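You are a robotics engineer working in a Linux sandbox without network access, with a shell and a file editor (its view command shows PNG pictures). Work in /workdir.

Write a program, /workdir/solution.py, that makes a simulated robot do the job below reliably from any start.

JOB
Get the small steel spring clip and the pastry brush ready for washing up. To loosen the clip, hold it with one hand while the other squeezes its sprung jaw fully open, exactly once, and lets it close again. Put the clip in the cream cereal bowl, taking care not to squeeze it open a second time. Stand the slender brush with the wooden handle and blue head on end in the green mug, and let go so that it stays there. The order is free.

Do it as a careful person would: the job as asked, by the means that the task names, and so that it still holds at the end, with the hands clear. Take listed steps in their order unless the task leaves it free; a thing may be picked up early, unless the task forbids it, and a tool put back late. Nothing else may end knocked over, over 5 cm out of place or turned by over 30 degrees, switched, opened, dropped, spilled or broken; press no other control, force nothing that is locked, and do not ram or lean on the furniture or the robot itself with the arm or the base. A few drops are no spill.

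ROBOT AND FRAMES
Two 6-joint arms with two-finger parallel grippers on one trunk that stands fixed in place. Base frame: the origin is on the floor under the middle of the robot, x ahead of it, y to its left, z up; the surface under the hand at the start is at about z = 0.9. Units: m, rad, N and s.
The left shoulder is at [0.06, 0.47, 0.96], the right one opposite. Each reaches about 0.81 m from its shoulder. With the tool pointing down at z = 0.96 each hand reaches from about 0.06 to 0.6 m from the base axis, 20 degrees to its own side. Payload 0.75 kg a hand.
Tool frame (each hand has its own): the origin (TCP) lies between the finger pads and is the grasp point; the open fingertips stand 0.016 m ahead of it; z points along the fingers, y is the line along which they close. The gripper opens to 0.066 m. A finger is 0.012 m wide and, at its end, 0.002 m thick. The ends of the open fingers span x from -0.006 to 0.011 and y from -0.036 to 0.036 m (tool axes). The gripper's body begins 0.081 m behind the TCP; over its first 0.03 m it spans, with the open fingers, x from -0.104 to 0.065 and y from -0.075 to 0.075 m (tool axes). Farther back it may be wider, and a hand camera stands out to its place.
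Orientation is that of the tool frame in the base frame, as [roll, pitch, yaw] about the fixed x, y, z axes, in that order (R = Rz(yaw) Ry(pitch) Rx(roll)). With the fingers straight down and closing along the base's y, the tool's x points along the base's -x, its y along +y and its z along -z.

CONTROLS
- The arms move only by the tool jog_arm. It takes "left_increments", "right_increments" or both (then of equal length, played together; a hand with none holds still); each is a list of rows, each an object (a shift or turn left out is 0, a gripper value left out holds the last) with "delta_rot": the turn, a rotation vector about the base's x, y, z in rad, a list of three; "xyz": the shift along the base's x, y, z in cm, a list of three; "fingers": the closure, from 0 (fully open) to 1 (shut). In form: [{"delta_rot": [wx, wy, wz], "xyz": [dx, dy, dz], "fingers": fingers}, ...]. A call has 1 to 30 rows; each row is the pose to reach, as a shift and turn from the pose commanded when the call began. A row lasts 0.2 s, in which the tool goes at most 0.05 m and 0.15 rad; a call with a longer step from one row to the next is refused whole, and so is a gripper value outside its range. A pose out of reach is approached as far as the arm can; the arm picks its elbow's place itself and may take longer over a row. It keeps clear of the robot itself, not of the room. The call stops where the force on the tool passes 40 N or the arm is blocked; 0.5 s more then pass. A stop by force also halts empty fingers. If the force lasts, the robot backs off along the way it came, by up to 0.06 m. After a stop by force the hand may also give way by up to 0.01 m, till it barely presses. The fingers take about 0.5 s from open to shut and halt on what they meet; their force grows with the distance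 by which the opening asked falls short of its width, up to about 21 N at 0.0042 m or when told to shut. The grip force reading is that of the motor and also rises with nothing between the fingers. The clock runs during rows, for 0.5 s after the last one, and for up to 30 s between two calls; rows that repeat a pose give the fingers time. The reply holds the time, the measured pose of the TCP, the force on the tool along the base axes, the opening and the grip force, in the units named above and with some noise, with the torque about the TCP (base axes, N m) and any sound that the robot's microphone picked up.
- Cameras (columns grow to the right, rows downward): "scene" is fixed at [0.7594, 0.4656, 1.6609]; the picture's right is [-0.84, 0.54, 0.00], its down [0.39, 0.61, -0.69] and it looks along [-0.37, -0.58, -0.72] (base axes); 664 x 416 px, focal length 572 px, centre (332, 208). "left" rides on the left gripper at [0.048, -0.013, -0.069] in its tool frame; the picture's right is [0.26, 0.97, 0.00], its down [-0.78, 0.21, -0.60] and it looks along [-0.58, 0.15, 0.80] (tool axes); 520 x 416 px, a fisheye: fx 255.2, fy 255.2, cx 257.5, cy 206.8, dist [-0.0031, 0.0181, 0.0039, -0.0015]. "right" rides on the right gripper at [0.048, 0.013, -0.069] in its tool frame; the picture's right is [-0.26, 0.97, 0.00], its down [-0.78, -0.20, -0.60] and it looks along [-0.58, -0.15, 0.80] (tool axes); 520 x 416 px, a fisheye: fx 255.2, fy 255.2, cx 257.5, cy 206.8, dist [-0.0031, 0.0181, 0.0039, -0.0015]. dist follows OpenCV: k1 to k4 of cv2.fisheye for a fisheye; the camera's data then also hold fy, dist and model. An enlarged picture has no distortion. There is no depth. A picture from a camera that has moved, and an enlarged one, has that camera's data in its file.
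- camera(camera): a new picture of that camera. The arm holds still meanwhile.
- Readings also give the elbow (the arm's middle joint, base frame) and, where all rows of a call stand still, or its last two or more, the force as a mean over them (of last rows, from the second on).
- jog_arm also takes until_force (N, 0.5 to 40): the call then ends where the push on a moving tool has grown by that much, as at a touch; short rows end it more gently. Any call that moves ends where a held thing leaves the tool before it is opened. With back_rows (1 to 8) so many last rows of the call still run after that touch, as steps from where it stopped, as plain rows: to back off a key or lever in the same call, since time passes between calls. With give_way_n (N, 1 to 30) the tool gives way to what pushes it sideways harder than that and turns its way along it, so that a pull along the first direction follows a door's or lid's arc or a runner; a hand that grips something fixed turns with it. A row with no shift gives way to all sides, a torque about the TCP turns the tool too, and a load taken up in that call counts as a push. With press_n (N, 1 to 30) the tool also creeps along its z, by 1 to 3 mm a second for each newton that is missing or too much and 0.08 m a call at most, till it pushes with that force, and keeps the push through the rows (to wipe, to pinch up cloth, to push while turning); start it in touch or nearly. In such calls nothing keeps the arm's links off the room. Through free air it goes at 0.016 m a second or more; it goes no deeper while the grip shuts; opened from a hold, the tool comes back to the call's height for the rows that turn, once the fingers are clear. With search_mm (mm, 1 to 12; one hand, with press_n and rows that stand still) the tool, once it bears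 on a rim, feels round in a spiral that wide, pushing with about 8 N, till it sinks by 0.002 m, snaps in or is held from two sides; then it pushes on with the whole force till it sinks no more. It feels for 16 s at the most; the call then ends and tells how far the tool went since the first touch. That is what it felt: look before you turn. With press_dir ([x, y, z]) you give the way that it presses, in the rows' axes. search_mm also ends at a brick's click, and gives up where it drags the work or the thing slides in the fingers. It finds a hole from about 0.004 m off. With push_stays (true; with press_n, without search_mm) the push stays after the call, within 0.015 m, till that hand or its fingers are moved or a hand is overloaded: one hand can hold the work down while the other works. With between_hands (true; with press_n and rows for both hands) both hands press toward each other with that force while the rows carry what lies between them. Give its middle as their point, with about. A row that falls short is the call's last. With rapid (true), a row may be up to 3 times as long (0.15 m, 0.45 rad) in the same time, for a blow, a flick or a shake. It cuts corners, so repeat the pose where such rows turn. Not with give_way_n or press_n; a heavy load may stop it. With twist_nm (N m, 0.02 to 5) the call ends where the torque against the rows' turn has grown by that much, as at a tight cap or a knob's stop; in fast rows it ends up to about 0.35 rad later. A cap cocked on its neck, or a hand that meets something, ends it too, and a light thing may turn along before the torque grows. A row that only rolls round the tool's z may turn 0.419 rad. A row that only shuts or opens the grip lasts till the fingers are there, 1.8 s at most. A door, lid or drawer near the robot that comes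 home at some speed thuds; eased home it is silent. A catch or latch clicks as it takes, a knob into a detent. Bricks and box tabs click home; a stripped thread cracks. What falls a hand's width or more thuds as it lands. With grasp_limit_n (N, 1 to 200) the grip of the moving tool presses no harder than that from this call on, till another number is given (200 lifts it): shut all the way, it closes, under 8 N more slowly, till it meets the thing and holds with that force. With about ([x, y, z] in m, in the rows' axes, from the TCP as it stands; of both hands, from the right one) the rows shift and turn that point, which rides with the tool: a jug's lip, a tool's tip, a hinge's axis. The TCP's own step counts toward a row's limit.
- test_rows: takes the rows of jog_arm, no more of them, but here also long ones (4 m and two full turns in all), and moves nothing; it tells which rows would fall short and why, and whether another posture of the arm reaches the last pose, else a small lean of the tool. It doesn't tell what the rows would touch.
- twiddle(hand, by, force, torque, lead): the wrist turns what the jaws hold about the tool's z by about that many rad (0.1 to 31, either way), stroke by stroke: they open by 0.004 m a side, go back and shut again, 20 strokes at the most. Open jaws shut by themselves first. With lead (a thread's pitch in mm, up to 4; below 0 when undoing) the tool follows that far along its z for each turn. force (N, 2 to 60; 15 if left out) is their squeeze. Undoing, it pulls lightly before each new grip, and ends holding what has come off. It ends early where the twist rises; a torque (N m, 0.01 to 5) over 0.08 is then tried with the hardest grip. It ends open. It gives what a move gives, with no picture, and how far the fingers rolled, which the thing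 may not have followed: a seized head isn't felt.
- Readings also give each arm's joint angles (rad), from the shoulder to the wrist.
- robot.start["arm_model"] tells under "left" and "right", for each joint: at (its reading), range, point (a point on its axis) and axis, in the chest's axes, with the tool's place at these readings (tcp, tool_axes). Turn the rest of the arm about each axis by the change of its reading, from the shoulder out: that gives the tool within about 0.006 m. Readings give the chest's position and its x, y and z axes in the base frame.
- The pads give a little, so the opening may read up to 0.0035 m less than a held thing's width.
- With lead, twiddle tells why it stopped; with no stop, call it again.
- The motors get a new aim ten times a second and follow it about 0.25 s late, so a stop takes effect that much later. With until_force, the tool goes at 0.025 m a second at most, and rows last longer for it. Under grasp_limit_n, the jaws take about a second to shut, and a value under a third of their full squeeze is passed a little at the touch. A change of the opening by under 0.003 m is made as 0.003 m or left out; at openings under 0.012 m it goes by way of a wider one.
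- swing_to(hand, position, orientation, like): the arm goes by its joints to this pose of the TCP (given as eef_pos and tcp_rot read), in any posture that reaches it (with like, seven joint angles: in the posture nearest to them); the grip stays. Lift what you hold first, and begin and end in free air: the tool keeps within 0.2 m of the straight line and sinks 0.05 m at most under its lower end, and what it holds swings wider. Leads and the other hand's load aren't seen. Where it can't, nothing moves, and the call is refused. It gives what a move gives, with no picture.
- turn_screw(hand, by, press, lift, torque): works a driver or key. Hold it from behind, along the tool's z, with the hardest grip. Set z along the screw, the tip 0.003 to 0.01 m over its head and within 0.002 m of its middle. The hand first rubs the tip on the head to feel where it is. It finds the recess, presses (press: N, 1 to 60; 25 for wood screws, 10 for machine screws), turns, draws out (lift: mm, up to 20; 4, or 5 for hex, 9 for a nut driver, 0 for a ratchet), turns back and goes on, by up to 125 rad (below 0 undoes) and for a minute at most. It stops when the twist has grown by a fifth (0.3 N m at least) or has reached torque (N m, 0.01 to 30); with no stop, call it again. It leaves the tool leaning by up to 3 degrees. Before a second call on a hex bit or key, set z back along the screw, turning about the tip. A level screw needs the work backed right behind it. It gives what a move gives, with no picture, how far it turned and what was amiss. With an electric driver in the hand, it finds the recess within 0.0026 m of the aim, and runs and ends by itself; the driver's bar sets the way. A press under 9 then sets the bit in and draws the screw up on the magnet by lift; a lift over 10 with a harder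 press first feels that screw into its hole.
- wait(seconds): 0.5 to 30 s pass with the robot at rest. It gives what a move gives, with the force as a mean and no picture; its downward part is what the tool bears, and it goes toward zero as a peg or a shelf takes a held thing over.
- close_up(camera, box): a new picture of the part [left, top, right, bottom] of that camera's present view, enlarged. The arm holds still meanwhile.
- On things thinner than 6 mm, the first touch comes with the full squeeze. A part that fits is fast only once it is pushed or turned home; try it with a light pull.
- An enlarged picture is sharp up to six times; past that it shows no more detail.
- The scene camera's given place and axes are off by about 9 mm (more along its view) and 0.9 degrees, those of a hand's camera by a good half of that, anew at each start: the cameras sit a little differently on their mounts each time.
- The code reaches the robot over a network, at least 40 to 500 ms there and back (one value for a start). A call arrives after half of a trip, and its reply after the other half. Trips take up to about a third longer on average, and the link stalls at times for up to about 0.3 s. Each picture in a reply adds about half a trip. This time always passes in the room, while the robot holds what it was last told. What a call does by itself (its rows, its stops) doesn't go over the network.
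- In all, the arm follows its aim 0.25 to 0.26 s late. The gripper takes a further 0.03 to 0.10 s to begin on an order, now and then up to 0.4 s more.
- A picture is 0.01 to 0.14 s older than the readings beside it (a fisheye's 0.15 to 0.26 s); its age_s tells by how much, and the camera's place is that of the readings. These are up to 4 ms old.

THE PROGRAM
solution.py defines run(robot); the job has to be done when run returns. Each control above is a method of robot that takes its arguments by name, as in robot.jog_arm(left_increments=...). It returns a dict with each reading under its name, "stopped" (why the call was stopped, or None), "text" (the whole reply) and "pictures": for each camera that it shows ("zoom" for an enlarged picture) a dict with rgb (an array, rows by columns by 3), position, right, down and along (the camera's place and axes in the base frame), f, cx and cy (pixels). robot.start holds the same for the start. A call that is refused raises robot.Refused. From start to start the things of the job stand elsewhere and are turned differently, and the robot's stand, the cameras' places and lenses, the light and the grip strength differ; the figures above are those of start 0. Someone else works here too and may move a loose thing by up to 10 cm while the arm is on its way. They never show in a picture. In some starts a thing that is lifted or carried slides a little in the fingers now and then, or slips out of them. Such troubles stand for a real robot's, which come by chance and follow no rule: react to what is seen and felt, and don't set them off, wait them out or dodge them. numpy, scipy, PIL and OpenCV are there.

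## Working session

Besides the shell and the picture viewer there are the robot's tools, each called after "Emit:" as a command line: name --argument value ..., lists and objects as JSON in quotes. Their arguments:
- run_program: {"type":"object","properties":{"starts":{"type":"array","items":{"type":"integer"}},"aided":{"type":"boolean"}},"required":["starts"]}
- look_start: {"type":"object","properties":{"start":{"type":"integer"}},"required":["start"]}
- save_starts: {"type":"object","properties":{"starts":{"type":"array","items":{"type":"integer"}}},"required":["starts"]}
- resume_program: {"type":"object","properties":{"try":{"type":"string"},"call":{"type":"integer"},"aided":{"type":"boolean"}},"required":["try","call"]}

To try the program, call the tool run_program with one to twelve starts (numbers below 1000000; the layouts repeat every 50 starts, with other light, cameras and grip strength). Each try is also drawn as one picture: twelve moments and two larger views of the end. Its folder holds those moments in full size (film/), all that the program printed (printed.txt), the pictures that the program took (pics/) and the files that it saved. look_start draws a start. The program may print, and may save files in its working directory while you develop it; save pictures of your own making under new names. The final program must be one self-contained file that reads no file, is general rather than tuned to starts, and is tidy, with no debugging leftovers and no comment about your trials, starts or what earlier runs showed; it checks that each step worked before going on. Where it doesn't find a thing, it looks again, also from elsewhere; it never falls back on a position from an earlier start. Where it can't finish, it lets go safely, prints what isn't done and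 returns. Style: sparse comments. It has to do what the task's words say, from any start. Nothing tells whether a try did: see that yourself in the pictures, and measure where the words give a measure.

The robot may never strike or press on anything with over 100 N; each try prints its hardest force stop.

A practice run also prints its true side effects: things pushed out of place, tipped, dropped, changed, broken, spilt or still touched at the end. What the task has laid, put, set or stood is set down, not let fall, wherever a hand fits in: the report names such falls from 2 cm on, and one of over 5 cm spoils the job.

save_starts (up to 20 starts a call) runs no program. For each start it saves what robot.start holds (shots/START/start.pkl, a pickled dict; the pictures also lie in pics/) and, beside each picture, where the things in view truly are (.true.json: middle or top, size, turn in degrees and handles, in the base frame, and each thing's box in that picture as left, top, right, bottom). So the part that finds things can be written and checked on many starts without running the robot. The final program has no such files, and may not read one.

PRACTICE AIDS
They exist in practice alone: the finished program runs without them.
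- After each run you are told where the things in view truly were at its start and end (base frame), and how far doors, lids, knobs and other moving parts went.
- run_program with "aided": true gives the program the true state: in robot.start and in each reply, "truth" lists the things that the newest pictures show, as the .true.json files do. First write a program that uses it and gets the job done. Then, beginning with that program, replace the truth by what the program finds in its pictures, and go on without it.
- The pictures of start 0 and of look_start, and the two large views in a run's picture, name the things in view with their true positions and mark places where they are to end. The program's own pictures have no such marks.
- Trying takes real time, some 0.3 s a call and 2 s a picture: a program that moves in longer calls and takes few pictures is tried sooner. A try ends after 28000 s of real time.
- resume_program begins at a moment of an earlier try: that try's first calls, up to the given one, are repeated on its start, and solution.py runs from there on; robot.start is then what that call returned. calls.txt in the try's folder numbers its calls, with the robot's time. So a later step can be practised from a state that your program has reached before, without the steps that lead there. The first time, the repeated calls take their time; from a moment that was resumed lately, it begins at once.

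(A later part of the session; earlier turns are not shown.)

```bash
cd /workdir; sed -n 1,520p solution.py
```

```text
"""Squeezes the spring clip open once, lays it in the bowl and stands the pastry brush in the mug.

Things are found by fitting their shapes to the pictures, and a hand looks again just before it acts.
"""
from functools import lru_cache

import cv2
import numpy as np
from scipy import ndimage
from scipy.optimize import least_squares
from scipy.spatial.distance import cdist
from scipy.spatial.transform import Rotation

UP = np.array([0.0, 0.0, 1.0])
SIDE = {"left": 1.0, "right": -1.0}
TABLE = 0.9
CELL = 0.005
GRID = np.dstack(list(np.mgrid[0.12:0.9:CELL, -0.75:0.75:CELL, TABLE:TABLE + 0.5]))  # the counter's plane
RANDOM = np.random.default_rng(0)


class Setback(Exception):
    """A step did not work out."""


# ---------------------------------------------------------------- geometry

def unit(v):
    return np.asarray(v, float) / (np.linalg.norm(v, axis=-1, keepdims=True) + 1e-12)


def rot(v):
    return cv2.Rodrigues(np.asarray(v, float))[0]


def rotvec(R):
    return Rotation.from_matrix(R).as_rotvec()


def rx(a):
    return rot([a, 0, 0])


def ry(a):
    return rot([0, a, 0])


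def rz(a):
    return rot([0, 0, a])


def pose(R=np.eye(3), p=(0, 0, 0)):
    T = np.eye(4)
    T[:3, :3], T[:3, 3] = R, p
    return T


def inv(T):
    return pose(T[:3, :3].T, -T[:3, :3].T @ T[:3, 3])


def apply(T, points):
    return np.asarray(points, float) @ T[:3, :3].T + T[:3, 3]


def shifted(T, by):
    return pose(T[:3, :3], T[:3, 3] + by)


def gap(A, B):
    """Distance and angle between two poses."""
    cos = (np.sum(A[:3, :3] * B[:3, :3]) - 1) / 2
    return np.linalg.norm(A[:3, 3] - B[:3, 3]), np.arccos(np.clip(cos, -1, 1))


def between(A, B, s):
    turn = rot(s * rotvec(B[:3, :3] @ A[:3, :3].T))
    return pose(turn @ A[:3, :3], A[:3, 3] + s * (B[:3, 3] - A[:3, 3]))


def through(R, point, place):
    """The pose with this orientation that brings a point of its own to a place."""
    return pose(R, place - R @ point)


def heading(v):
    return np.arctan2(v[1], v[0])


def placed(T, spheres):
    return np.c_[apply(T, spheres[:, :3]), spheres[:, 3]]


def ring(radius, height, angles):
    return np.c_[radius * np.cos(angles), radius * np.sin(angles), np.full(len(angles), height)]


def box(low, high):
    return np.stack(np.meshgrid(*zip(low, high)), -1).reshape(-1, 3)


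def best_of(found):
    return max(found, key=lambda f: f[1], default=(None, 0.0))


def cheapest(cost, low, high, draws=400, steps=150):
    """Random search within bounds, then small steps from the best: parameters (or None) and cost."""
    low, high = np.array(low, float), np.array(high, float)
    best, least = None, np.inf
    for k in range(draws + steps):
        x = RANDOM.uniform(low, high)
        if k >= draws and best is not None:
            size = 0.12 * 0.1 ** ((k - draws) / steps)
            x = np.clip(best + RANDOM.normal(0, size * (high - low)) * (RANDOM.random(len(x)) < 0.5), low, high)
        value = cost(x)
        if value < least:
            best, least = x, value
    return best, least


# -------------------------------------------------------------- kinematics

class Kinematics:
    """A waist, two parallel joints and a spherical wrist."""

    def __init__(self, model, chest):
        used = [0, 1, 3, 4, 5, 6]
        points = np.array(model["point"]) + chest
        self.limits = np.array(model["range"])[used]
        self.sign = np.sign(model["axis"][0][2])
        self.shoulder = points[1]
        upper = points[3] - points[1]
        self.upper = np.linalg.norm(upper)
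        self.fore = np.linalg.norm(points[5] - points[3])
        self.hand = np.linalg.norm(np.array(model["tcp"]) + chest - points[5])
        ahead = rz(self.sign * model["at"][0])[:, 0]
        self.bend = np.arctan2(upper @ ahead, upper[2]) - model["at"][1]
        self.skew = np.eye(3)  # turns the hand from how it is read to how it is seen to stand

    def links(self, q):
        waist = rz(self.sign * q[0])
        elbow = self.shoulder + self.upper * (waist @ ry(q[1] + self.bend))[:, 2]
        fore = waist @ ry(q[1] + q[2])
        return elbow, elbow + self.fore * fore[:, 2], fore

    def forward(self, q):
        _, wrist, fore = self.links(q)
        R = fore @ rz(self.sign * q[3]) @ ry(q[4]) @ rz(self.sign * q[5])
        return pose(self.skew @ R, wrist + self.hand * R[:, 2])

    def inverse(self, T, spare=1.0):
        """Joints for a pose, clear of the limits, a stretched arm and a straight wrist; else None."""
        R = self.skew.T @ T[:3, :3]
        d = T[:3, 3] - self.hand * R[:, 2] - self.shoulder
        span = np.linalg.norm(d)
        if not 0.14 < span < self.upper + self.fore - 0.004 - 0.010 * spare or np.hypot(d[0], d[1]) < 0.08:
            return None
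        waist, slope = heading(d), np.arctan2(np.hypot(d[0], d[1]), d[2])
        a = np.arccos((self.upper ** 2 + span ** 2 - self.fore ** 2) / (2 * self.upper * span))
        b = np.arccos((self.fore ** 2 + span ** 2 - self.upper ** 2) / (2 * self.fore * span))
        lift = slope - a - self.bend
        W = (rz(waist) @ ry(slope + b)).T @ R
        q = np.array([self.sign * waist, lift, slope + b - lift, self.sign * np.arctan2(W[1, 2], W[0, 2]),
                      np.arccos(np.clip(W[2, 2], -1, 1)), self.sign * np.arctan2(W[2, 1], -W[2, 0])])
        return q if self.allows(q, spare) else None

    def allows(self, q, spare=0.0):
        margin = 0.02 + 0.05 * spare
        folded = 0.65 * np.cos(q[4]) + 0.76 * np.sin(q[4]) * np.cos(q[5])  # the hand's bracket against the forearm
        return (np.all(q > self.limits[:, 0] + margin) and np.all(q < self.limits[:, 1] - margin)
                and q[4] > 0.1 + 0.15 * spare and folded > -0.85 + 0.05 * spare)


# ---------------------------------------------------------------- pictures

def sample(image, uv, border=cv2.BORDER_CONSTANT):
    """Bilinear values of an image at an array of pixel positions."""
    flat = np.asarray(uv, np.float32).reshape(-1, 2)
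    count = len(flat)
    flat = np.pad(flat, ((0, -count % 512), (0, 0))).reshape(-1, 512, 2)
    values = cv2.remap(image, flat, None, cv2.INTER_LINEAR, borderMode=border)
    return values.reshape((-1,) + image.shape[2:])[:count].reshape(uv.shape[:-1] + image.shape[2:])


class View:
    """A picture and its camera; a hand's view also knows the tool's pose."""

    def __init__(self, picture):
        self.rgb = np.ascontiguousarray(picture["rgb"], np.uint8)
        self.height, self.width = self.rgb.shape[:2]
        axes = np.c_[picture["right"], picture["down"], picture["along"]]
        self.camera = pose(Rotation.from_matrix(axes).as_matrix(), picture["position"])
        self.f = float(picture["f"])
        self.centre = np.array([picture["cx"], picture["cy"]], float) - 0.5
        self.dist = picture["dist"] if picture.get("model") == "fisheye" else None
        self.tool = None
        self.free = np.ones(self.rgb.shape[:2], np.float32)
        if self.dist is not None:
            rows, cols = np.indices(self.free.shape)
            self.free[np.hypot(cols - self.centre[0], rows - self.centre[1]) > 1.03 * self.f] = 0
        self._slopes = self._tints = None

    def _bent(self, angle):
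        return angle * (1 + np.polyval(np.r_[self.dist[::-1], 0], angle ** 2))

    def project(self, points, camera=None):
        camera = self.camera if camera is None else camera
        d = (np.asarray(points) - camera[:3, 3]) @ camera[:3, :3]
        if self.dist is None:
            return self.centre + self.f * d[..., :2] / np.maximum(d[..., 2:], 1e-3)
        r = np.linalg.norm(d[..., :2], axis=-1, keepdims=True) + 1e-12
        return self.centre + self.f * d[..., :2] / r * self._bent(np.minimum(np.arctan2(r, d[..., 2:]), 1.6))

    def rays(self, uv):
        d = (np.asarray(uv, float) - self.centre) / self.f
        if self.dist is None:
            return unit(np.concatenate([d, np.ones_like(d[..., :1])], -1)) @ self.camera[:3, :3].T
        r = np.linalg.norm(d, axis=-1, keepdims=True) + 1e-12
        angles = np.linspace(0, 1.5, 300)
        angle = np.interp(r, self._bent(angles), angles)
        return np.concatenate([d / r * np.sin(angle), np.cos(angle)], -1) @ self.camera[:3, :3].T

    def on_plane(self, uv, z):
        rays = self.rays(uv)
        return self.camera[:3, 3] + rays * (z - self.camera[2, 3]) / np.minimum(rays[..., 2:], -0.05)

    def grounded(self, T):
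        """A pose seen from afar, moved along the line of sight onto the counter."""
        ray = T[:3, 3] - self.camera[:3, 3]
        return shifted(T, ray * (TABLE - T[2, 3]) / ray[2])

    def scale(self, point):
        """Pixels per metre at a point."""
        d = np.asarray(point) - self.camera[:3, 3]
        depth = np.linalg.norm(d, axis=-1) if self.dist is not None else d @ self.camera[:3, 2]
        return self.f / np.maximum(depth, 0.01)

    def sees(self, points):
        return sample(self.free, self.project(points)) > 0.99

    def slopes(self):
        """The brightness gradient, in units of what stands out from the grain."""
        if self._slopes is None:
            grey = np.sqrt(cv2.cvtColor(self.rgb.astype(np.float32), cv2.COLOR_RGB2GRAY) + 12)
            grey = cv2.GaussianBlur(grey, (0, 0), 0.6)
            g = np.dstack([cv2.Scharr(grey, cv2.CV_32F, 1, 0), cv2.Scharr(grey, cv2.CV_32F, 0, 1)]) / 32
            self._slopes = g / np.float32(0.09 + 2.0 * np.median(np.abs(g)))
        return self._slopes

    def tints(self):
        """How cream, green, blue and wooden each pixel is; differences hardly depend on the colour cast."""
        if self._tints is None:
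            logs = np.log(cv2.GaussianBlur(self.rgb.astype(np.float32), (0, 0), 0.7) + 10)
            mix = np.float32([[0.6, 0.8, -0.5], [-1.2, 1.5, -0.3], [-0.7, 0, 0.7], [1.2, -0.2, -1.0]])
            self._tints = logs @ mix.T / np.float32(0.2)
        return self._tints


def settle(view, T, match, pivot, reaches, freedom):
    """Pulls a model onto the picture; freedom is the covariance of its turn about the pivot and its shift."""
    stiffness, moved = np.linalg.inv(freedom), np.zeros(6)
    for reach in reaches:
        hinge = apply(T, pivot)
        reach = max(2.0, reach * view.scale(hinge))
        points, n, s, response = match(T, reach)
        best = np.argmax(response * (1 - 0.35 * (s / reach) ** 2), 1)
        offset, strength, uv = s[best], response[np.arange(len(best)), best].clip(0, 1), view.project(points)
        G = np.stack([((view.project(points + 1e-4 * e) - uv) * n).sum(1) / 1e-4 for e in np.eye(3)], 1)
        J, x = np.c_[np.cross(points - hinge, G), G], np.zeros(6)
        for k in range(6):
            w = strength ** 2 / (1 + ((offset - J @ x) / max(0.8, reach * 0.7 ** k)) ** 2) / max(1.0, 0.3 * reach) ** 2
            x = np.linalg.solve(J.T @ (J * w[:, None]) + stiffness, J.T @ (w * offset) - stiffness @ moved)
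        moved += x
        T = pose(rot(x[:3]), hinge + x[3:] - rot(x[:3]) @ hinge) @ T
    return T


def leeway(turn, shift):
    return np.diag(np.r_[np.ones(3) * turn, np.ones(3) * shift]) ** 2


def lattice(view, place, shift, step, depths):
    """Places around one, spaced finely across the line of sight."""
    ray = unit(place - view.camera[:3, 3])
    a, across = unit(np.cross(ray, view.camera[:3, 0])), np.arange(-shift, shift + 1e-6, step)
    return place + np.stack(np.meshgrid(across, across, depths), -1).reshape(-1, 3) @ [a, np.cross(ray, a), ray]


def peaks(chart, cells, least):
    """The places on the counter where a chart is highest within so many cells, the highest first."""
    highest = (chart == ndimage.maximum_filter(chart, cells)) & (chart > least)
    return GRID[highest][np.argsort(-chart[highest])]


def frame(view, points, margin, camera=None):
    """A box of a camera's picture around points."""
    padded = np.reshape(points, (-1, 1, 3)) + margin * np.r_[np.eye(3), -np.eye(3)]
    uv = view.project(padded.reshape(-1, 3), camera)
    size = np.array([view.width, view.height])
    low, high = np.clip(uv.min(0), 0, size), np.clip(uv.max(0), 0, size)
    half = np.clip((high - low) / 2, 45, 190)
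    half = np.maximum(half, 0.6 * half.max())
    middle = np.clip((low + high) / 2, half, size - half)
    return [int(v) for v in np.r_[middle - half, middle + half]]


# ------------------------------------------------------ the hand and its camera

OPENING, SHUT = 0.066, 0.003
TIP = np.array([0.0025, 0.0, 0.016])  # the middle of the fingertips in the tool frame
MOUNT = {hand: pose(Rotation.from_matrix(np.array([[0.256 * s, 0.9667, 0.0], [-0.7757, 0.2054 * s, -0.5967],
                                                   [-0.5768, 0.1528 * s, 0.8024]]).T).as_matrix(),
                    [0.0478, -0.0127 * s, -0.0704]) for hand, s in SIDE.items()}
# Cross sections of a finger: z, half width, inner and outer face.
FINGER = np.array([[16, 5.0, 0.5, 1.6], [-24, 15.5, 3.2, 15.0], [-38, 19.5, 4.0, 20.0]]) / 1000
KNUCKLE = np.array([[-38, 19.5, 4.5, 20.0], [-52, 23.5, 6.5, 24.0], [-78, 25.0, 7.0, 36.0]]) / 1000


def finger_corners(sections, width, side):
    return np.array([[TIP[0] + e * half, side * (width / 2 + y), z]
                     for z, half, inner, outer in sections for e in (1, -1) for y in (inner, outer)])


def hide(view, corners, margin=3):
    """Marks what lies behind a convex part as not in view."""
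    mix = np.linspace(0, 1, 5)[:, None, None, None]
    points = (mix * corners[None, :, None] + (1 - mix) * corners[None, None]).reshape(-1, 3)
    points = points[(points - view.camera[:3, 3]) @ view.camera[:3, 2] > 0.003]
    if len(points) > 3:
        hull = cv2.convexHull(view.project(points).astype(np.int32))
        cv2.fillConvexPoly(view.free, hull, 0)
        cv2.polylines(view.free, [hull], True, 0, 2 * margin + 1)


def hide_fingers(view, tool, width):
    for side in (1, -1):
        for sections in (FINGER, KNUCKLE):
            hide(view, apply(tool, finger_corners(sections, width, side)))


@lru_cache(maxsize=None)
def hand_spheres(width):
    """The hand as spheres in the tool frame: x, y, z, radius."""
    balls = []
    for side in (1, -1):
        for z, half, y, r in ((15, 4, 1, 1), (9, 5, 2, 2), (2, 5.5, 4, 3), (-7, 7, 5.5, 4.5), (-18, 8.5, 8, 6),
                              (-32, 11, 11, 8), (-48, 18, 13, 11), (-66, 15, 20, 14)):
            balls += [[2.5 + e * half, side * (500 * width + y), z, r] for e in (-1, 0, 1)]
    balls += [[x, y, z, 15] for x in (-14, 12) for y in (-54, -36, -18, 0, 18, 36, 54) for z in (-93, -112)]
    balls += [[52, y, -76, 17] for y in (-12, 12)] + [[36, 0, -105, 18], [-45, 0, -122, 20]]
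    balls += [[x, y, z, 17] for x, z in ((-72, -119), (-93, -109)) for y in (-10, 10)]
    balls += [[0, 0, z, 36] for z in (-135, -165, -200)]
    return np.array(balls) / 1000


def finger_outline(width):
    points, tangents = [], []
    for side in (1, -1):
        c = finger_corners(FINGER, width, side)
        for a, b, count in ((c[1], c[5], 14), (c[0], c[2], 10), (c[2], c[6], 14)):
            points += [a + t * (b - a) for t in np.linspace(0.08, 0.85, count)]
            tangents += [unit(b - a)] * count
    return np.array(points), np.array(tangents)


def normals(view, points, tangents, camera=None):
    t = unit(view.project(points + 0.001 * tangents, camera) - view.project(points, camera))
    return np.stack([-t[..., 1], t[..., 0]], -1)


def nearest_edges(view, uv, n, reach):
    """Offset and strength of the clearest edge along each normal."""
    s = np.arange(-reach, reach + 0.1, 0.25)
    t = np.c_[n[:, 1], -n[:, 0]]
    at = uv[:, None] + n[:, None] * s[None, :, None]
    g = np.mean([sample(view.slopes(), at + k * t[:, None]) for k in (-2, -1, 0, 1, 2)], 0)
    g = ndimage.gaussian_filter1d(np.abs((g * n[:, None]).sum(-1)), 2, axis=1)
    best = np.argmax(g * (1 - 0.5 * (s / reach) ** 2), 1)
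    return s[best], np.tanh(g[np.arange(len(uv)), best])


def fit_mount(view, hand, width):
    """Where the camera sits on the hand, from the outline of the open fingers."""
    points, tangents = finger_outline(width)
    n = normals(view, points, tangents, MOUNT[hand])
    blur = view.f / 200
    soft = cv2.GaussianBlur(view.slopes(), (0, 0), blur) * blur
    steps = np.arange(-0.018, 0.0181, 0.0012)
    shifts = np.stack(np.meshgrid(steps, steps, steps), -1).reshape(-1, 3)
    g = sample(soft, view.project(points[None] - shifts[:, None], MOUNT[hand]))
    x = np.r_[shifts[np.argmax(np.tanh(np.abs((g * n).sum(-1))).mean(1))], 0, 0, 0]

    def mount(x):
        return pose(rot(x[3:]) @ MOUNT[hand][:3, :3], MOUNT[hand][:3, 3] + x[:3])

    for reach in (6, 4, 2.5):
        uv = view.project(points, mount(x))
        offset, weight = nearest_edges(view, uv, n, reach)
        x = least_squares(lambda x: np.r_[weight * (((view.project(points, mount(x)) - uv) * n).sum(1) - offset),
                                          x[3:] / [0.006, 0.001, 0.006]],
                          x, loss="soft_l1", f_scale=0.7, x_scale=0.001).x
    offset, weight = nearest_edges(view, view.project(points, mount(x)), n, 3)
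    agree = ((np.abs(offset) < 1.3) & (weight > 0.35)).reshape(2, -1).mean(1)
    return mount(x), agree.min()


# -------------------------------------------------------------------- arms

PLAY = np.array([0.004, 0.028, 0.010, 0.005, 0.004, 0.004])  # the command that friction swallows at a reversal, rad


class Arm:
    def __init__(self, robot, hand):
        self.robot, self.hand = robot, hand
        self.kin = Kinematics(robot.start["arm_model"][hand], np.array(robot.start["chest position"]))
        self.read(robot.start)
        self.command, self.play, self.lag, self.way = self.q.copy(), PLAY.copy(), np.zeros(6), np.zeros(6)
        self.other = None
        self.load, self.grip = None, None  # what is held, and its pose in the tool frame
        self.mishaps = 0  # setbacks since the load was taken
        self.way_out = None  # a pose in free air, while the hand is close to something
        self.floor = TABLE  # the counter's height, as this hand last saw it
        self.mount, self.mount_match, self.skew_doubt = MOUNT[hand], 0.4, 0.07 ** 2 * np.eye(2)
        self.lens = View(robot.start["pictures"][hand])
        self.calibrate(robot.start["pictures"][hand])

    @property
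    def tool(self):
        return self.kin.forward(self.q)

    def read(self, reply):
        self.q = np.array(reply[self.hand + "_joint angles"])[[0, 1, 3, 4, 5, 6]]
        self.width = reply[self.hand + "_gripper_width"]

    def spheres(self, q, width=None):
        """The hand and the arm at these joints; without a width, as they are and with the load."""
        T, (elbow, wrist, _) = self.kin.forward(q), self.kin.links(q)
        links = np.r_[np.linspace(wrist, elbow, 8), [(elbow + self.kin.shoulder) / 2 + 0.05 * UP]]
        parts = [placed(T, hand_spheres(round(width or self.width, 3))), np.c_[links, np.full(len(links), 0.04)]]
        if self.load and width is None:
            parts.append(placed(T @ self.grip, BODIES[self.load]))
        return np.concatenate(parts)

    def follow(self, path, speed=1.0, widths=None):
        """Goes through joint waypoints, leading each joint by its friction. Returns why it stopped, if it did."""
        rows, start, last, aim = [], self.q, self.q, self.command
        middle, lead = self.lag - self.way * self.play / 2, self.command - self.q
        for k, q in enumerate(path):
            lead = np.clip(lead + 12 * (q - last), np.minimum(lead, middle - self.play / 2),
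                           np.maximum(lead, middle + self.play / 2))
            fine = [self.kin.forward(aim + s * (q + lead - aim)) for s in np.linspace(0, 1, 7)]
            steps = np.array([gap(a, b) for a, b in zip(fine, fine[1:])]) / [0.04, 0.135]
            shares = np.linspace(0, 1, int(6 * steps.max() / speed) + 2)
            if k == len(path) - 1:
                shares = np.r_[shares[:-1], 1 - shares[1] * np.array([0.45, 0.15, 0, 0, 0])]
            rows += [(aim + s * (q + lead - aim), widths and widths[k]) for s in shares[1:]]
            last, aim = q, q + lead
        stopped = None
        while rows and not stopped:
            stopped, rows = self.send(rows[:30]), rows[30:]
        turned = np.ptp([start, *path], axis=0) > np.abs(last - start) + 0.004
        self.learn_friction(np.where(turned, 0.0, self.q - start))
        self.way = np.where(turned, np.sign(lead - middle), self.way)
        self.lag = np.where(turned, self.command - self.q + middle - lead + self.way * self.play / 2, self.lag)
        if stopped:
            self.lag, self.way = np.zeros(6), np.zeros(6)
        return stopped

    def learn_friction(self, moved):
        lag, way = self.command - self.q, np.sign(moved) * (np.abs(moved) > 0.0025)
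        swallowed = (self.lag - lag) * self.way
        if np.abs(moved).max() < 0.12 and lag.any():
            self.play = np.where(way * self.way < 0, 0.75 * self.play + 0.22 * swallowed, self.play)
            self.play = np.where((way == 0) & (swallowed > self.play), 1.05 * swallowed, self.play)
            self.play = np.clip(self.play, 0.5 * PLAY, PLAY * [2.5, 1.6, 2, 1.3, 1.3, 1.3])
        self.lag = np.where((way != 0) | (swallowed < 0), lag, self.lag)
        self.way = np.where(way != 0, way, self.way)

    def send(self, rows):
        origin, increments = self.kin.forward(self.command), []
        for q, width in rows:
            T = self.kin.forward(q)
            row = {"xyz": (100 * (T[:3, 3] - origin[:3, 3])).tolist(),
                   "delta_rot": (rotvec(T[:3, :3] @ origin[:3, :3].T) @ self.kin.skew).tolist()}
            if width is not None:
                row["fingers"] = float(np.clip(1 - width / OPENING, 0, 1))
            increments.append(row)
        reply = self.robot.jog_arm(**{self.hand + "_increments": increments})
        self.read(reply)
        self.other.read(reply)
        self.command = rows[-1][0]
        if reply["stopped"]:
            self.command, self.lag, self.way = self.q.copy(), np.zeros(6), np.zeros(6)
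        return reply["stopped"]

    def line(self, A, B, spare=0.0, step=0.02):
        """Joint waypoints along a straight line, or None."""
        count = int(max(np.array(gap(A, B)) / [step, 4 * step])) + 1
        path = [self.kin.inverse(A, -0.35)]
        for k in range(count):
            q = self.kin.inverse(between(A, B, (k + 1) / count), spare)
            if q is None or (path[-1] is not None and np.abs(q - path[-1]).max() > 0.9):
                return None
            path.append(q)
        return path[1:]

    def check_load(self):
        if self.load and self.width < SHUT:
            lost, self.load = self.load, None
            raise Setback("the %s has left the %s hand" % (lost, self.hand))

    def move(self, plan, speed, insist=False):
        """Follows the path that plan() gives. Goes on after a stop if told to, or if the load only stirred."""
        for _ in range(5):
            path = plan()
            if path is None:
                raise Setback("the %s arm has no way to its next pose" % self.hand)
            stopped = self.follow(path, speed)
            self.check_load()
            if not stopped:
```

Emit:
run_program --starts '[5000,5051,5108,5162,5215,5269,5326,5379,5430,5481,5532,5585]'

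```text
start 5000: the program ran to its end; ended at 275 s after 109 calls; force stops 0; side effects: none; picture: runs/024_start5000/film.png
truly, at the start (base frame, m): wire hanging clip middle [0.418, 0.168, 0.906], turned -23.0 degrees; clip jaw middle [0.409, 0.146, 0.925], turned to -20.0 degrees (shut -20.0, open 24.0); used cereal bowl middle [0.643, 0.074, 0.934], turned -23.0 degrees; oil brush middle [0.305, -0.085, 0.906], turned 126.0 degrees; used mug middle [0.534, -0.099, 0.947], turned 4.0 degrees; burnt milk pan middle [0.565, -0.35, 0.949], turned -82.0 degrees; used teaspoon middle [0.56, 0.26, 0.907], turned -10.0 degrees; cutlery unit drawer middle [0.498, 0.17, 0.777], slid to 0.0 (shut 0.0, open 0.565)
truly, at the end (base frame, m): wire hanging clip middle [0.637, 0.077, 0.941], turned 144.0 degrees; clip jaw middle [0.639, 0.074, 0.91], turned to -20.0 degrees (shut -20.0, open 24.0); used cereal bowl middle [0.644, 0.075, 0.934], turned -22.0 degrees; oil brush middle [0.541, -0.078, 1.005], turned -138.0 degrees; mug top [0.516, -0.1, 0.907], turned 4.0 degrees; dial middle [0.565, -0.56, 0.948], turned to 0.0 degrees (shut 0.0, open 355.0); kitchen timer middle [0.565, -0.56, 0.917], turned -90.0 degrees; burnt milk pan middle [0.565, -0.35, 0.949], turned -82.0 degrees
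truly, parts that move: clip jaw turns from -20 (shut) to 24 (open) degrees: -20 at the start, -20 to 24 on the way, -20 at the end; cutlery unit drawer slides from 0 (shut) to 565 (open) mm: 0 at the start, 0 to 0 on the way, 0 at the end; dial turns from 0 (shut) to 355 (open) degrees: 0 at the start, 0 to 0 on the way, 0 at the end
Done.

start 5051: the program ran to its end; ended at 280 s after 112 calls; force stops 0; side effects: none; picture: runs/024_start5051/film.png
truly, at the start (base frame, m): wire hanging clip middle [0.484, 0.108, 0.906], turned -67.0 degrees; clip jaw middle [0.462, 0.097, 0.925], turned to -20.0 degrees (shut -20.0, open 24.0); used cereal bowl middle [0.679, 0.071, 0.934], turned 89.0 degrees; oil brush middle [0.331, -0.169, 0.906], turned -103.0 degrees; used mug middle [0.506, -0.099, 0.947], turned -23.0 degrees; burnt milk pan middle [0.565, -0.35, 0.949], turned -82.0 degrees; used teaspoon middle [0.56, 0.26, 0.907], turned -10.0 degrees; cutlery unit drawer middle [0.498, 0.17, 0.777], slid to 0.0 (shut 0.0, open 0.565)
truly, at the end (base frame, m): wire hanging clip middle [0.688, 0.069, 0.919], turned -91.0 degrees; clip jaw middle [0.662, 0.068, 0.935], turned to -20.0 degrees (shut -20.0, open 24.0); used cereal bowl middle [0.679, 0.071, 0.934], turned 89.0 degrees; oil brush middle [0.523, -0.084, 1.006], turned -165.0 degrees; mug top [0.49, -0.092, 0.907], turned -23.0 degrees; dial middle [0.565, -0.56, 0.948], turned to 0.0 degrees (shut 0.0, open 355.0); kitchen timer middle [0.565, -0.56, 0.917], turned -90.0 degrees; burnt milk pan middle [0.565, -0.35, 0.949], turned -82.0 degrees
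truly, parts that move: clip jaw turns from -20 (shut) to 24 (open) degrees: -20 at the start, -20 to 24 on the way, -20 at the end; cutlery unit drawer slides from 0 (shut) to 565 (open) mm: 0 at the start, 0 to 0 on the way, 0 at the end; dial turns from 0 (shut) to 355 (open) degrees: 0 at the start, 0 to 0 on the way, 0 at the end
Done.

start 5108: the program ran to its end; ended at 323 s after 113 calls; force stops 0; side effects: none; picture: runs/024_start5108/film.png
truly, at the start (base frame, m): wire hanging clip middle [0.386, 0.194, 0.906], turned -27.0 degrees; clip jaw middle [0.375, 0.172, 0.925], turned to -20.0 degrees (shut -20.0, open 24.0); used cereal bowl middle [0.684, 0.179, 0.934], turned 88.0 degrees; oil brush middle [0.328, -0.122, 0.906], turned -41.0 degrees; mug top [0.503, -0.015, 0.907], turned 115.0 degrees; dial middle [0.565, -0.46, 0.948], turned to 0.0 degrees (shut 0.0, open 355.0); used mug middle [0.496, 0.001, 0.947], turned 115.0 degrees; kitchen timer middle [0.565, -0.46, 0.917], turned -90.0 degrees; kettle lid middle [0.644, -0.647, 1.115], turned to -0.0 degrees (shut 0.0, open 82.0); used teaspoon middle [0.56, 0.36, 0.907], turned -10.0 degrees; cutlery unit drawer middle [0.498, 0.27, 0.777], slid to 0.0 (shut 0.0, open 0.565); burnt milk pan middle [0.565, -0.25, 0.949], turned -82.0 degrees; kettle middle [0.656, -0.672, 1.014], turned -65.0 degrees; kettle switch middle [0.578, -0.735, 0.938], turned to 0.0 degrees (shut 0.0, open 14.0)
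truly, at the end (base frame, m): wire hanging clip middle [0.694, 0.184, 0.925], turned 165.0 degrees; clip jaw middle [0.665, 0.186, 0.915], turned to -20.0 degrees (shut -20.0, open 24.0); used cereal bowl middle [0.684, 0.179, 0.934], turned 88.0 degrees; oil brush middle [0.527, 0.004, 0.997], turned -142.0 degrees; mug top [0.503, -0.015, 0.907], turned 115.0 degrees; dial middle [0.565, -0.46, 0.948], turned to 0.0 degrees (shut 0.0, open 355.0); kitchen timer middle [0.565, -0.46, 0.917], turned -90.0 degrees; kettle lid middle [0.644, -0.647, 1.115], turned to -0.0 degrees (shut 0.0, open 82.0); used teaspoon middle [0.56, 0.36, 0.907], turned -10.0 degrees
truly, parts that move: clip jaw turns from -20 (shut) to 24 (open) degrees: -20 at the start, -20 to 24 on the way, -20 at the end; dial turns from 0 (shut) to 355 (open) degrees: 0 at the start, 0 to 0 on the way, 0 at the end; kettle lid turns from 0 (shut) to 82 (open) degrees: -0 at the start, -0 to -0 on the way, -0 at the end; cutlery unit drawer slides from 0 (shut) to 565 (open) mm: 0 at the start, 0 to 0 on the way, 0 at the end; kettle switch turns from 0 (shut) to 14 (open) degrees: 0 at the start, 0 to 0 on the way, 0 at the end
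Done.

start 5162: the program ran to its end; ended at 287 s after 124 calls; force stops 0; side effects: none; picture: runs/024_start5162/film.png
truly, at the start (base frame, m): wire hanging clip middle [0.478, 0.194, 0.906], turned 17.0 degrees; clip jaw middle [0.486, 0.171, 0.925], turned to -20.0 degrees (shut -20.0, open 24.0); used cereal bowl middle [0.656, 0.094, 0.934], turned 23.0 degrees; oil brush middle [0.34, -0.101, 0.906], turned -52.0 degrees; used mug middle [0.516, -0.064, 0.947], turned 10.0 degrees; burnt milk pan middle [0.565, -0.35, 0.949], turned -82.0 degrees; used teaspoon middle [0.56, 0.26, 0.907], turned -10.0 degrees; cutlery unit drawer middle [0.498, 0.17, 0.777], slid to 0.0 (shut 0.0, open 0.565)
truly, at the end (base frame, m): wire hanging clip middle [0.66, 0.09, 0.941], turned 121.0 degrees; clip jaw middle [0.661, 0.085, 0.91], turned to -20.0 degrees (shut -20.0, open 24.0); used cereal bowl middle [0.656, 0.094, 0.934], turned 23.0 degrees; oil brush middle [0.519, -0.041, 1.005], turned -133.0 degrees; mug top [0.498, -0.067, 0.907], turned 10.0 degrees; dial middle [0.565, -0.56, 0.948], turned to 0.0 degrees (shut 0.0, open 355.0); kitchen timer middle [0.565, -0.56, 0.917], turned -90.0 degrees; burnt milk pan middle [0.565, -0.35, 0.949], turned -82.0 degrees
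truly, parts that move: clip jaw turns from -20 (shut) to 24 (open) degrees: -20 at the start, -20 to 24 on the way, -20 at the end; cutlery unit drawer slides from 0 (shut) to 565 (open) mm: 0 at the start, 0 to 0 on the way, 0 at the end; dial turns from 0 (shut) to 355 (open) degrees: 0 at the start, 0 to 0 on the way, 0 at the end
Done.

start 5215: the program ran to its end; ended at 396 s after 150 calls; force stops 0; side effects: none; picture: runs/024_start5215/film.png
truly, at the start (base frame, m): wire hanging clip middle [0.52, 0.064, 0.906], turned -135.0 degrees; clip jaw middle [0.502, 0.08, 0.925], turned to -20.0 degrees (shut -20.0, open 24.0); used cereal bowl middle [0.618, 0.09, 0.934], turned -100.0 degrees; oil brush middle [0.411, -0.103, 0.906], turned -67.0 degrees; mug top [0.562, -0.136, 0.907], turned 0.0 degrees; used mug middle [0.58, -0.136, 0.947], turned 0.0 degrees
truly, at the end (base frame, m): wire hanging clip middle [0.63, 0.078, 0.926], turned -56.0 degrees; clip jaw middle [0.612, 0.101, 0.914], turned to -20.0 degrees (shut -20.0, open 24.0); used cereal bowl middle [0.618, 0.09, 0.934], turned -100.0 degrees; oil brush middle [0.587, -0.116, 1.0], turned -143.0 degrees; mug top [0.562, -0.136, 0.907], turned 0.0 degrees; dial middle [0.615, -0.56, 0.948], turned to 0.0 degrees (shut 0.0, open 355.0); kitchen timer middle [0.615, -0.56, 0.917], turned -90.0 degrees; burnt milk pan middle [0.615, -0.35, 0.949], turned -82.0 degrees
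truly, parts that move: clip jaw turns from -20 (shut) to 24 (open) degrees: -20 at the start, -20 to 24 on the way, -20 at the end; dial turns from 0 (shut) to 355 (open) degrees: 0 at the start, 0 to 0 on the way, 0 at the end; cutlery unit drawer slides from 0 (shut) to 565 (open) mm: 0 at the start, 0 to 0 on the way, 0 at the end
Setback: the clip lies otherwise than expected.
Setback: the right hand does not see the clip.
Done.

start 5269: the program ran to its end; ended at 316 s after 110 calls; force stops 0; side effects: none; picture: runs/024_start5269/film.png
truly, at the start (base frame, m): wire hanging clip middle [0.336, 0.014, 0.906], turned 102.0 degrees; clip jaw middle [0.36, 0.02, 0.925], turned to -20.0 degrees (shut -20.0, open 24.0); used cereal bowl middle [0.616, 0.122, 0.934], turned 95.0 degrees; oil brush middle [0.314, -0.138, 0.906], turned 120.0 degrees; used mug middle [0.514, -0.088, 0.947], turned 103.0 degrees; burnt milk pan middle [0.565, -0.35, 0.949], turned -82.0 degrees; used teaspoon middle [0.56, 0.26, 0.907], turned -10.0 degrees; cutlery unit drawer middle [0.498, 0.17, 0.777], slid to 0.0 (shut 0.0, open 0.565)
truly, at the end (base frame, m): wire hanging clip middle [0.626, 0.124, 0.923], turned 170.0 degrees; clip jaw middle [0.596, 0.123, 0.915], turned to -20.0 degrees (shut -20.0, open 24.0); used cereal bowl middle [0.616, 0.122, 0.934], turned 95.0 degrees; oil brush middle [0.541, -0.084, 0.997], turned -137.0 degrees; mug top [0.518, -0.105, 0.907], turned 103.0 degrees; dial middle [0.565, -0.56, 0.948], turned to 0.0 degrees (shut 0.0, open 355.0); kitchen timer middle [0.565, -0.56, 0.917], turned -90.0 degrees; burnt milk pan middle [0.565, -0.35, 0.949], turned -82.0 degrees; used teaspoon middle [0.56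, 0.26, 0.907], turned -10.0 degrees
truly, parts that move: clip jaw turns from -20 (shut) to 24 (open) degrees: -20 at the start, -20 to 24 on the way, -20 at the end; cutlery unit drawer slides from 0 (shut) to 565 (open) mm: 0 at the start, 0 to 0 on the way, 0 at the end; dial turns from 0 (shut) to 355 (open) degrees: 0 at the start, 0 to 0 on the way, 0 at the end
Done.

start 5326: the program ran to its end; ended at 380 s after 142 calls; force stops 0; side effects: none; picture: runs/024_start5326/film.png
truly, at the start (base frame, m): wire hanging clip middle [0.481, 0.113, 0.906], turned -121.0 degrees; clip jaw middle [0.46, 0.125, 0.925], turned to -20.0 degrees (shut -20.0, open 24.0); used cereal bowl middle [0.669, 0.066, 0.934], turned 113.0 degrees; oil brush middle [0.343, 0.021, 0.906], turned 90.0 degrees; mug top [0.479, -0.065, 0.907], turned 8.0 degrees; used mug middle [0.497, -0.062, 0.947], turned 8.0 degrees; used teaspoon middle [0.56, 0.26, 0.907], turned -10.0 degrees; burnt milk pan middle [0.565, -0.35, 0.949], turned -82.0 degrees; cutlery unit drawer middle [0.498, 0.17, 0.777], slid to 0.0 (shut 0.0, open 0.565)
truly, at the end (base frame, m): wire hanging clip middle [0.672, 0.083, 0.924], turned 150.0 degrees; clip jaw middle [0.643, 0.092, 0.915], turned to -20.0 degrees (shut -20.0, open 24.0); used cereal bowl middle [0.662, 0.081, 0.934], turned 117.0 degrees; oil brush middle [0.5, -0.038, 1.006], turned -131.0 degrees; mug top [0.479, -0.065, 0.907], turned 8.0 degrees; dial middle [0.565, -0.56, 0.948], turned to 0.0 degrees (shut 0.0, open 355.0); kitchen timer middle [0.565, -0.56, 0.917], turned -90.0 degrees; burnt milk pan middle [0.565, -0.35, 0.949], turned -82.0 degrees
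truly, parts that move: clip jaw turns from -20 (shut) to 24 (open) degrees: -20 at the start, -20 to 24 on the way, -20 at the end; cutlery unit drawer slides from 0 (shut) to 565 (open) mm: 0 at the start, 0 to 0 on the way, 0 at the end; dial turns from 0 (shut) to 355 (open) degrees: 0 at the start, 0 to 0 on the way, 0 at the end
Done.

start 5379: the program ran to its end; ended at 269 s after 109 calls; force stops 0; side effects: none; picture: runs/024_start5379/film.png
truly, at the start (base frame, m): wire hanging clip middle [0.245, 0.233, 0.899], turned 78.0 degrees; clip jaw middle [0.265, 0.23, 0.921], turned to -20.0 degrees (shut -20.0, open 24.0); used cereal bowl middle [0.519, 0.115, 0.934], turned 166.0 degrees; oil brush middle [0.37, -0.071, 0.906], turned 93.0 degrees; mug top [0.487, -0.032, 0.907], turned -88.0 degrees; dial middle [0.565, -0.51, 0.948], turned to 0.0 degrees (shut 0.0, open 355.0); kitchen timer middle [0.565, -0.51, 0.917], turned -90.0 degrees; burnt milk pan middle [0.565, -0.3, 0.949], turned -82.0 degrees; kettle lid middle [0.644, -0.697, 1.115], turned to -0.0 degrees (shut 0.0, open 82.0); used mug middle [0.488, -0.05, 0.947], turned -88.0 degrees; used teaspoon middle [0.56, 0.31, 0.907], turned -10.0 degrees
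truly, at the end (base frame, m): wire hanging clip middle [0.515, 0.1, 0.923], turned 173.0 degrees; clip jaw middle [0.518, 0.128, 0.936], turned to -20.0 degrees (shut -20.0, open 24.0); used cereal bowl middle [0.519, 0.115, 0.934], turned 166.0 degrees; oil brush middle [0.505, -0.007, 0.997], turned -128.0 degrees; mug top [0.487, -0.032, 0.907], turned -88.0 degrees; dial middle [0.565, -0.51, 0.948], turned to 0.0 degrees (shut 0.0, open 355.0); kitchen timer middle [0.565, -0.51, 0.917], turned -90.0 degrees; burnt milk pan middle [0.565, -0.3, 0.949], turned -82.0 degrees; used teaspoon middle [0.56, 0.31, 0.907], turned -10.0 degrees; kettle lid middle [0.644, -0.697, 1.115], turned to -0.0 degrees (shut 0.0, open 82.0)
truly, parts that move: clip jaw turns from -20 (shut) to 24 (open) degrees: -20 at the start, -20 to 24 on the way, -20 at the end; dial turns from 0 (shut) to 355 (open) degrees: 0 at the start, 0 to 0 on the way, 0 at the end; kettle lid turns from 0 (shut) to 82 (open) degrees: -0 at the start, -0 to -0 on the way, -0 at the end; cutlery unit drawer slides from 0 (shut) to 565 (open) mm: 0 at the start, 0 to 0 on the way, 0 at the end
Done.

start 5430: the program ran to its end; ended at 301 s after 129 calls; force stops 0; side effects: none; picture: runs/024_start5430/film.png
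truly, at the start (base frame, m): wire hanging clip middle [0.379, 0.195, 0.906], turned -128.0 degrees; clip jaw middle [0.36, 0.21, 0.925], turned to -20.0 degrees (shut -20.0, open 24.0); used cereal bowl middle [0.633, 0.08, 0.934], turned 11.0 degrees; oil brush middle [0.389, -0.078, 0.906], turned 119.0 degrees; used mug middle [0.535, -0.125, 0.947], turned 110.0 degrees; burnt milk pan middle [0.565, -0.35, 0.949], turned -82.0 degrees; used teaspoon middle [0.56, 0.26, 0.907], turned -10.0 degrees
truly, at the end (base frame, m): wire hanging clip middle [0.641, 0.085, 0.924], turned 172.0 degrees; used cereal bowl middle [0.633, 0.08, 0.934], turned 11.0 degrees; oil brush middle [0.575, -0.141, 1.007], turned -174.0 degrees; dial middle [0.565, -0.56, 0.948], turned to 0.0 degrees (shut 0.0, open 355.0); kitchen timer middle [0.565, -0.56, 0.917], turned -90.0 degrees; burnt milk pan middle [0.565, -0.35, 0.949], turned -82.0 degrees; used teaspoon middle [0.56, 0.26, 0.907], turned -10.0 degrees
truly, parts that move: clip jaw turns from -20 (shut) to 24 (open) degrees: -20 at the start, -20 to 24 on the way, -20 at the end; dial turns from 0 (shut) to 355 (open) degrees: 0 at the start, 0 to 0 on the way, 0 at the end; cutlery unit drawer slides from 0 (shut) to 565 (open) mm: 0 at the start, 0 to 0 on the way, 0 at the end
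Setback: the bowl is farther than expected.
Setback: the brush lies otherwise than expected.
Done.

start 5481: the program ran to its end; ended at 345 s after 142 calls; force stops 0; side effects: none; picture: runs/024_start5481/film.png
truly, at the start (base frame, m): wire hanging clip middle [0.234, 0.146, 0.898], turned 127.0 degrees; clip jaw middle [0.25, 0.16, 0.921], turned to -20.0 degrees (shut -20.0, open 24.0); used cereal bowl middle [0.6, 0.127, 0.934], turned 178.0 degrees; oil brush middle [0.316, -0.175, 0.906], turned 178.0 degrees; mug top [0.509, -0.063, 0.907], turned -29.0 degrees; dial middle [0.565, -0.56, 0.948], turned to 0.0 degrees (shut 0.0, open 355.0); kitchen timer middle [0.565, -0.56, 0.917], turned -90.0 degrees; burnt milk pan middle [0.565, -0.35, 0.949], turned -82.0 degrees; used mug middle [0.525, -0.072, 0.947], turned -29.0 degrees; used teaspoon middle [0.56, 0.26, 0.907], turned -10.0 degrees; kettle lid middle [0.644, -0.747, 1.115], turned to -0.0 degrees (shut 0.0, open 82.0)
truly, at the end (base frame, m): wire hanging clip middle [0.613, 0.122, 0.92], turned -73.0 degrees; clip jaw middle [0.587, 0.114, 0.935], turned to -20.0 degrees (shut -20.0, open 24.0); used cereal bowl middle [0.6, 0.127, 0.934], turned 178.0 degrees; oil brush middle [0.535, -0.047, 0.997], turned -150.0 degrees; mug top [0.509, -0.063, 0.907], turned -29.0 degrees; dial middle [0.565, -0.56, 0.948], turned to 0.0 degrees (shut 0.0, open 355.0); burnt milk pan middle [0.565, -0.35, 0.949], turned -82.0 degrees; kitchen timer middle [0.565, -0.56, 0.917], turned -90.0 degrees
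truly, parts that move: clip jaw turns from -20 (shut) to 24 (open) degrees: -20 at the start, -20 to 24 on the way, -20 at the end; dial turns from 0 (shut) to 355 (open) degrees: 0 at the start, 0 to 0 on the way, 0 at the end; kettle lid turns from 0 (shut) to 82 (open) degrees: -0 at the start, -0 to -0 on the way, -0 at the end; cutlery unit drawer slides from 0 (shut) to 565 (open) mm: 0 at the start, 0 to 0 on the way, 0 at the end
Setback: the fingers missed the brush.
Done.

start 5532: the program ran to its end; ended at 315 s after 112 calls; force stops 0; side effects: none; picture: runs/024_start5532/film.png
truly, at the start (base frame, m): wire hanging clip middle [0.308, 0.05, 0.906], turned -85.0 degrees; clip jaw middle [0.284, 0.047, 0.925], turned to -20.0 degrees (shut -20.0, open 24.0); used cereal bowl middle [0.685, -0.157, 0.934], turned -169.0 degrees; oil brush middle [0.28, -0.246, 0.906], turned 51.0 degrees; mug top [0.53, -0.263, 0.907], turned -101.0 degrees; used mug middle [0.527, -0.281, 0.947], turned -101.0 degrees
truly, at the end (base frame, m): wire hanging clip middle [0.685, -0.148, 0.919], turned -13.0 degrees; clip jaw middle [0.682, -0.174, 0.935], turned to -20.0 degrees (shut -20.0, open 24.0); used cereal bowl middle [0.685, -0.157, 0.934], turned -169.0 degrees; oil brush middle [0.563, -0.258, 1.006], turned -169.0 degrees; mug top [0.53, -0.263, 0.907], turned -101.0 degrees; burnt milk pan middle [0.565, -0.55, 0.949], turned -82.0 degrees; used mug middle [0.527, -0.281, 0.947], turned -101.0 degrees
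truly, parts that move: clip jaw turns from -20 (shut) to 24 (open) degrees: -20 at the start, -20 to 24 on the way, -20 at the end; cutlery unit drawer slides from 0 (shut) to 565 (open) mm: 0 at the start, 0 to 0 on the way, 0 at the end
Done.

start 5585: the program ran to its end; ended at 269 s after 115 calls; force stops 0; side effects: none; picture: runs/024_start5585/film.png
truly, at the start (base frame, m): wire hanging clip middle [0.303, 0.125, 0.906], turned 143.0 degrees; clip jaw middle [0.317, 0.145, 0.925], turned to -20.0 degrees (shut -20.0, open 24.0); used cereal bowl middle [0.595, 0.012, 0.934], turned -158.0 degrees; oil brush middle [0.254, -0.21, 0.906], turned -98.0 degrees; mug top [0.521, -0.202, 0.907], turned 166.0 degrees; used mug middle [0.504, -0.198, 0.947], turned 166.0 degrees; used teaspoon middle [0.56, 0.16, 0.907], turned -10.0 degrees; cutlery unit drawer middle [0.498, 0.07, 0.777], slid to 0.0 (shut 0.0, open 0.565)
truly, at the end (base frame, m): wire hanging clip middle [0.591, 0.007, 0.941], turned 18.0 degrees; clip jaw middle [0.587, 0.007, 0.91], turned to -20.0 degrees (shut -20.0, open 24.0); used cereal bowl middle [0.595, 0.011, 0.934], turned -159.0 degrees; oil brush middle [0.545, -0.178, 1.005], turned -140.0 degrees; mug top [0.521, -0.202, 0.907], turned 166.0 degrees; burnt milk pan middle [0.565, -0.45, 0.949], turned -82.0 degrees; dial middle [0.565, -0.66, 0.948], turned to 0.0 degrees (shut 0.0, open 355.0); used mug middle [0.504, -0.198, 0.947], turned 166.0 degrees; kitchen timer middle [0.565, -0.66, 0.917], turned -90.0 degrees
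truly, parts that move: clip jaw turns from -20 (shut) to 24 (open) degrees: -20 at the start, -20 to 24 on the way, -20 at the end; cutlery unit drawer slides from 0 (shut) to 565 (open) mm: 0 at the start, 0 to 0 on the way, 0 at the end; dial turns from 0 (shut) to 355 (open) degrees: 0 at the start, 0 to 0 on the way, 0 at the end
Done.
```

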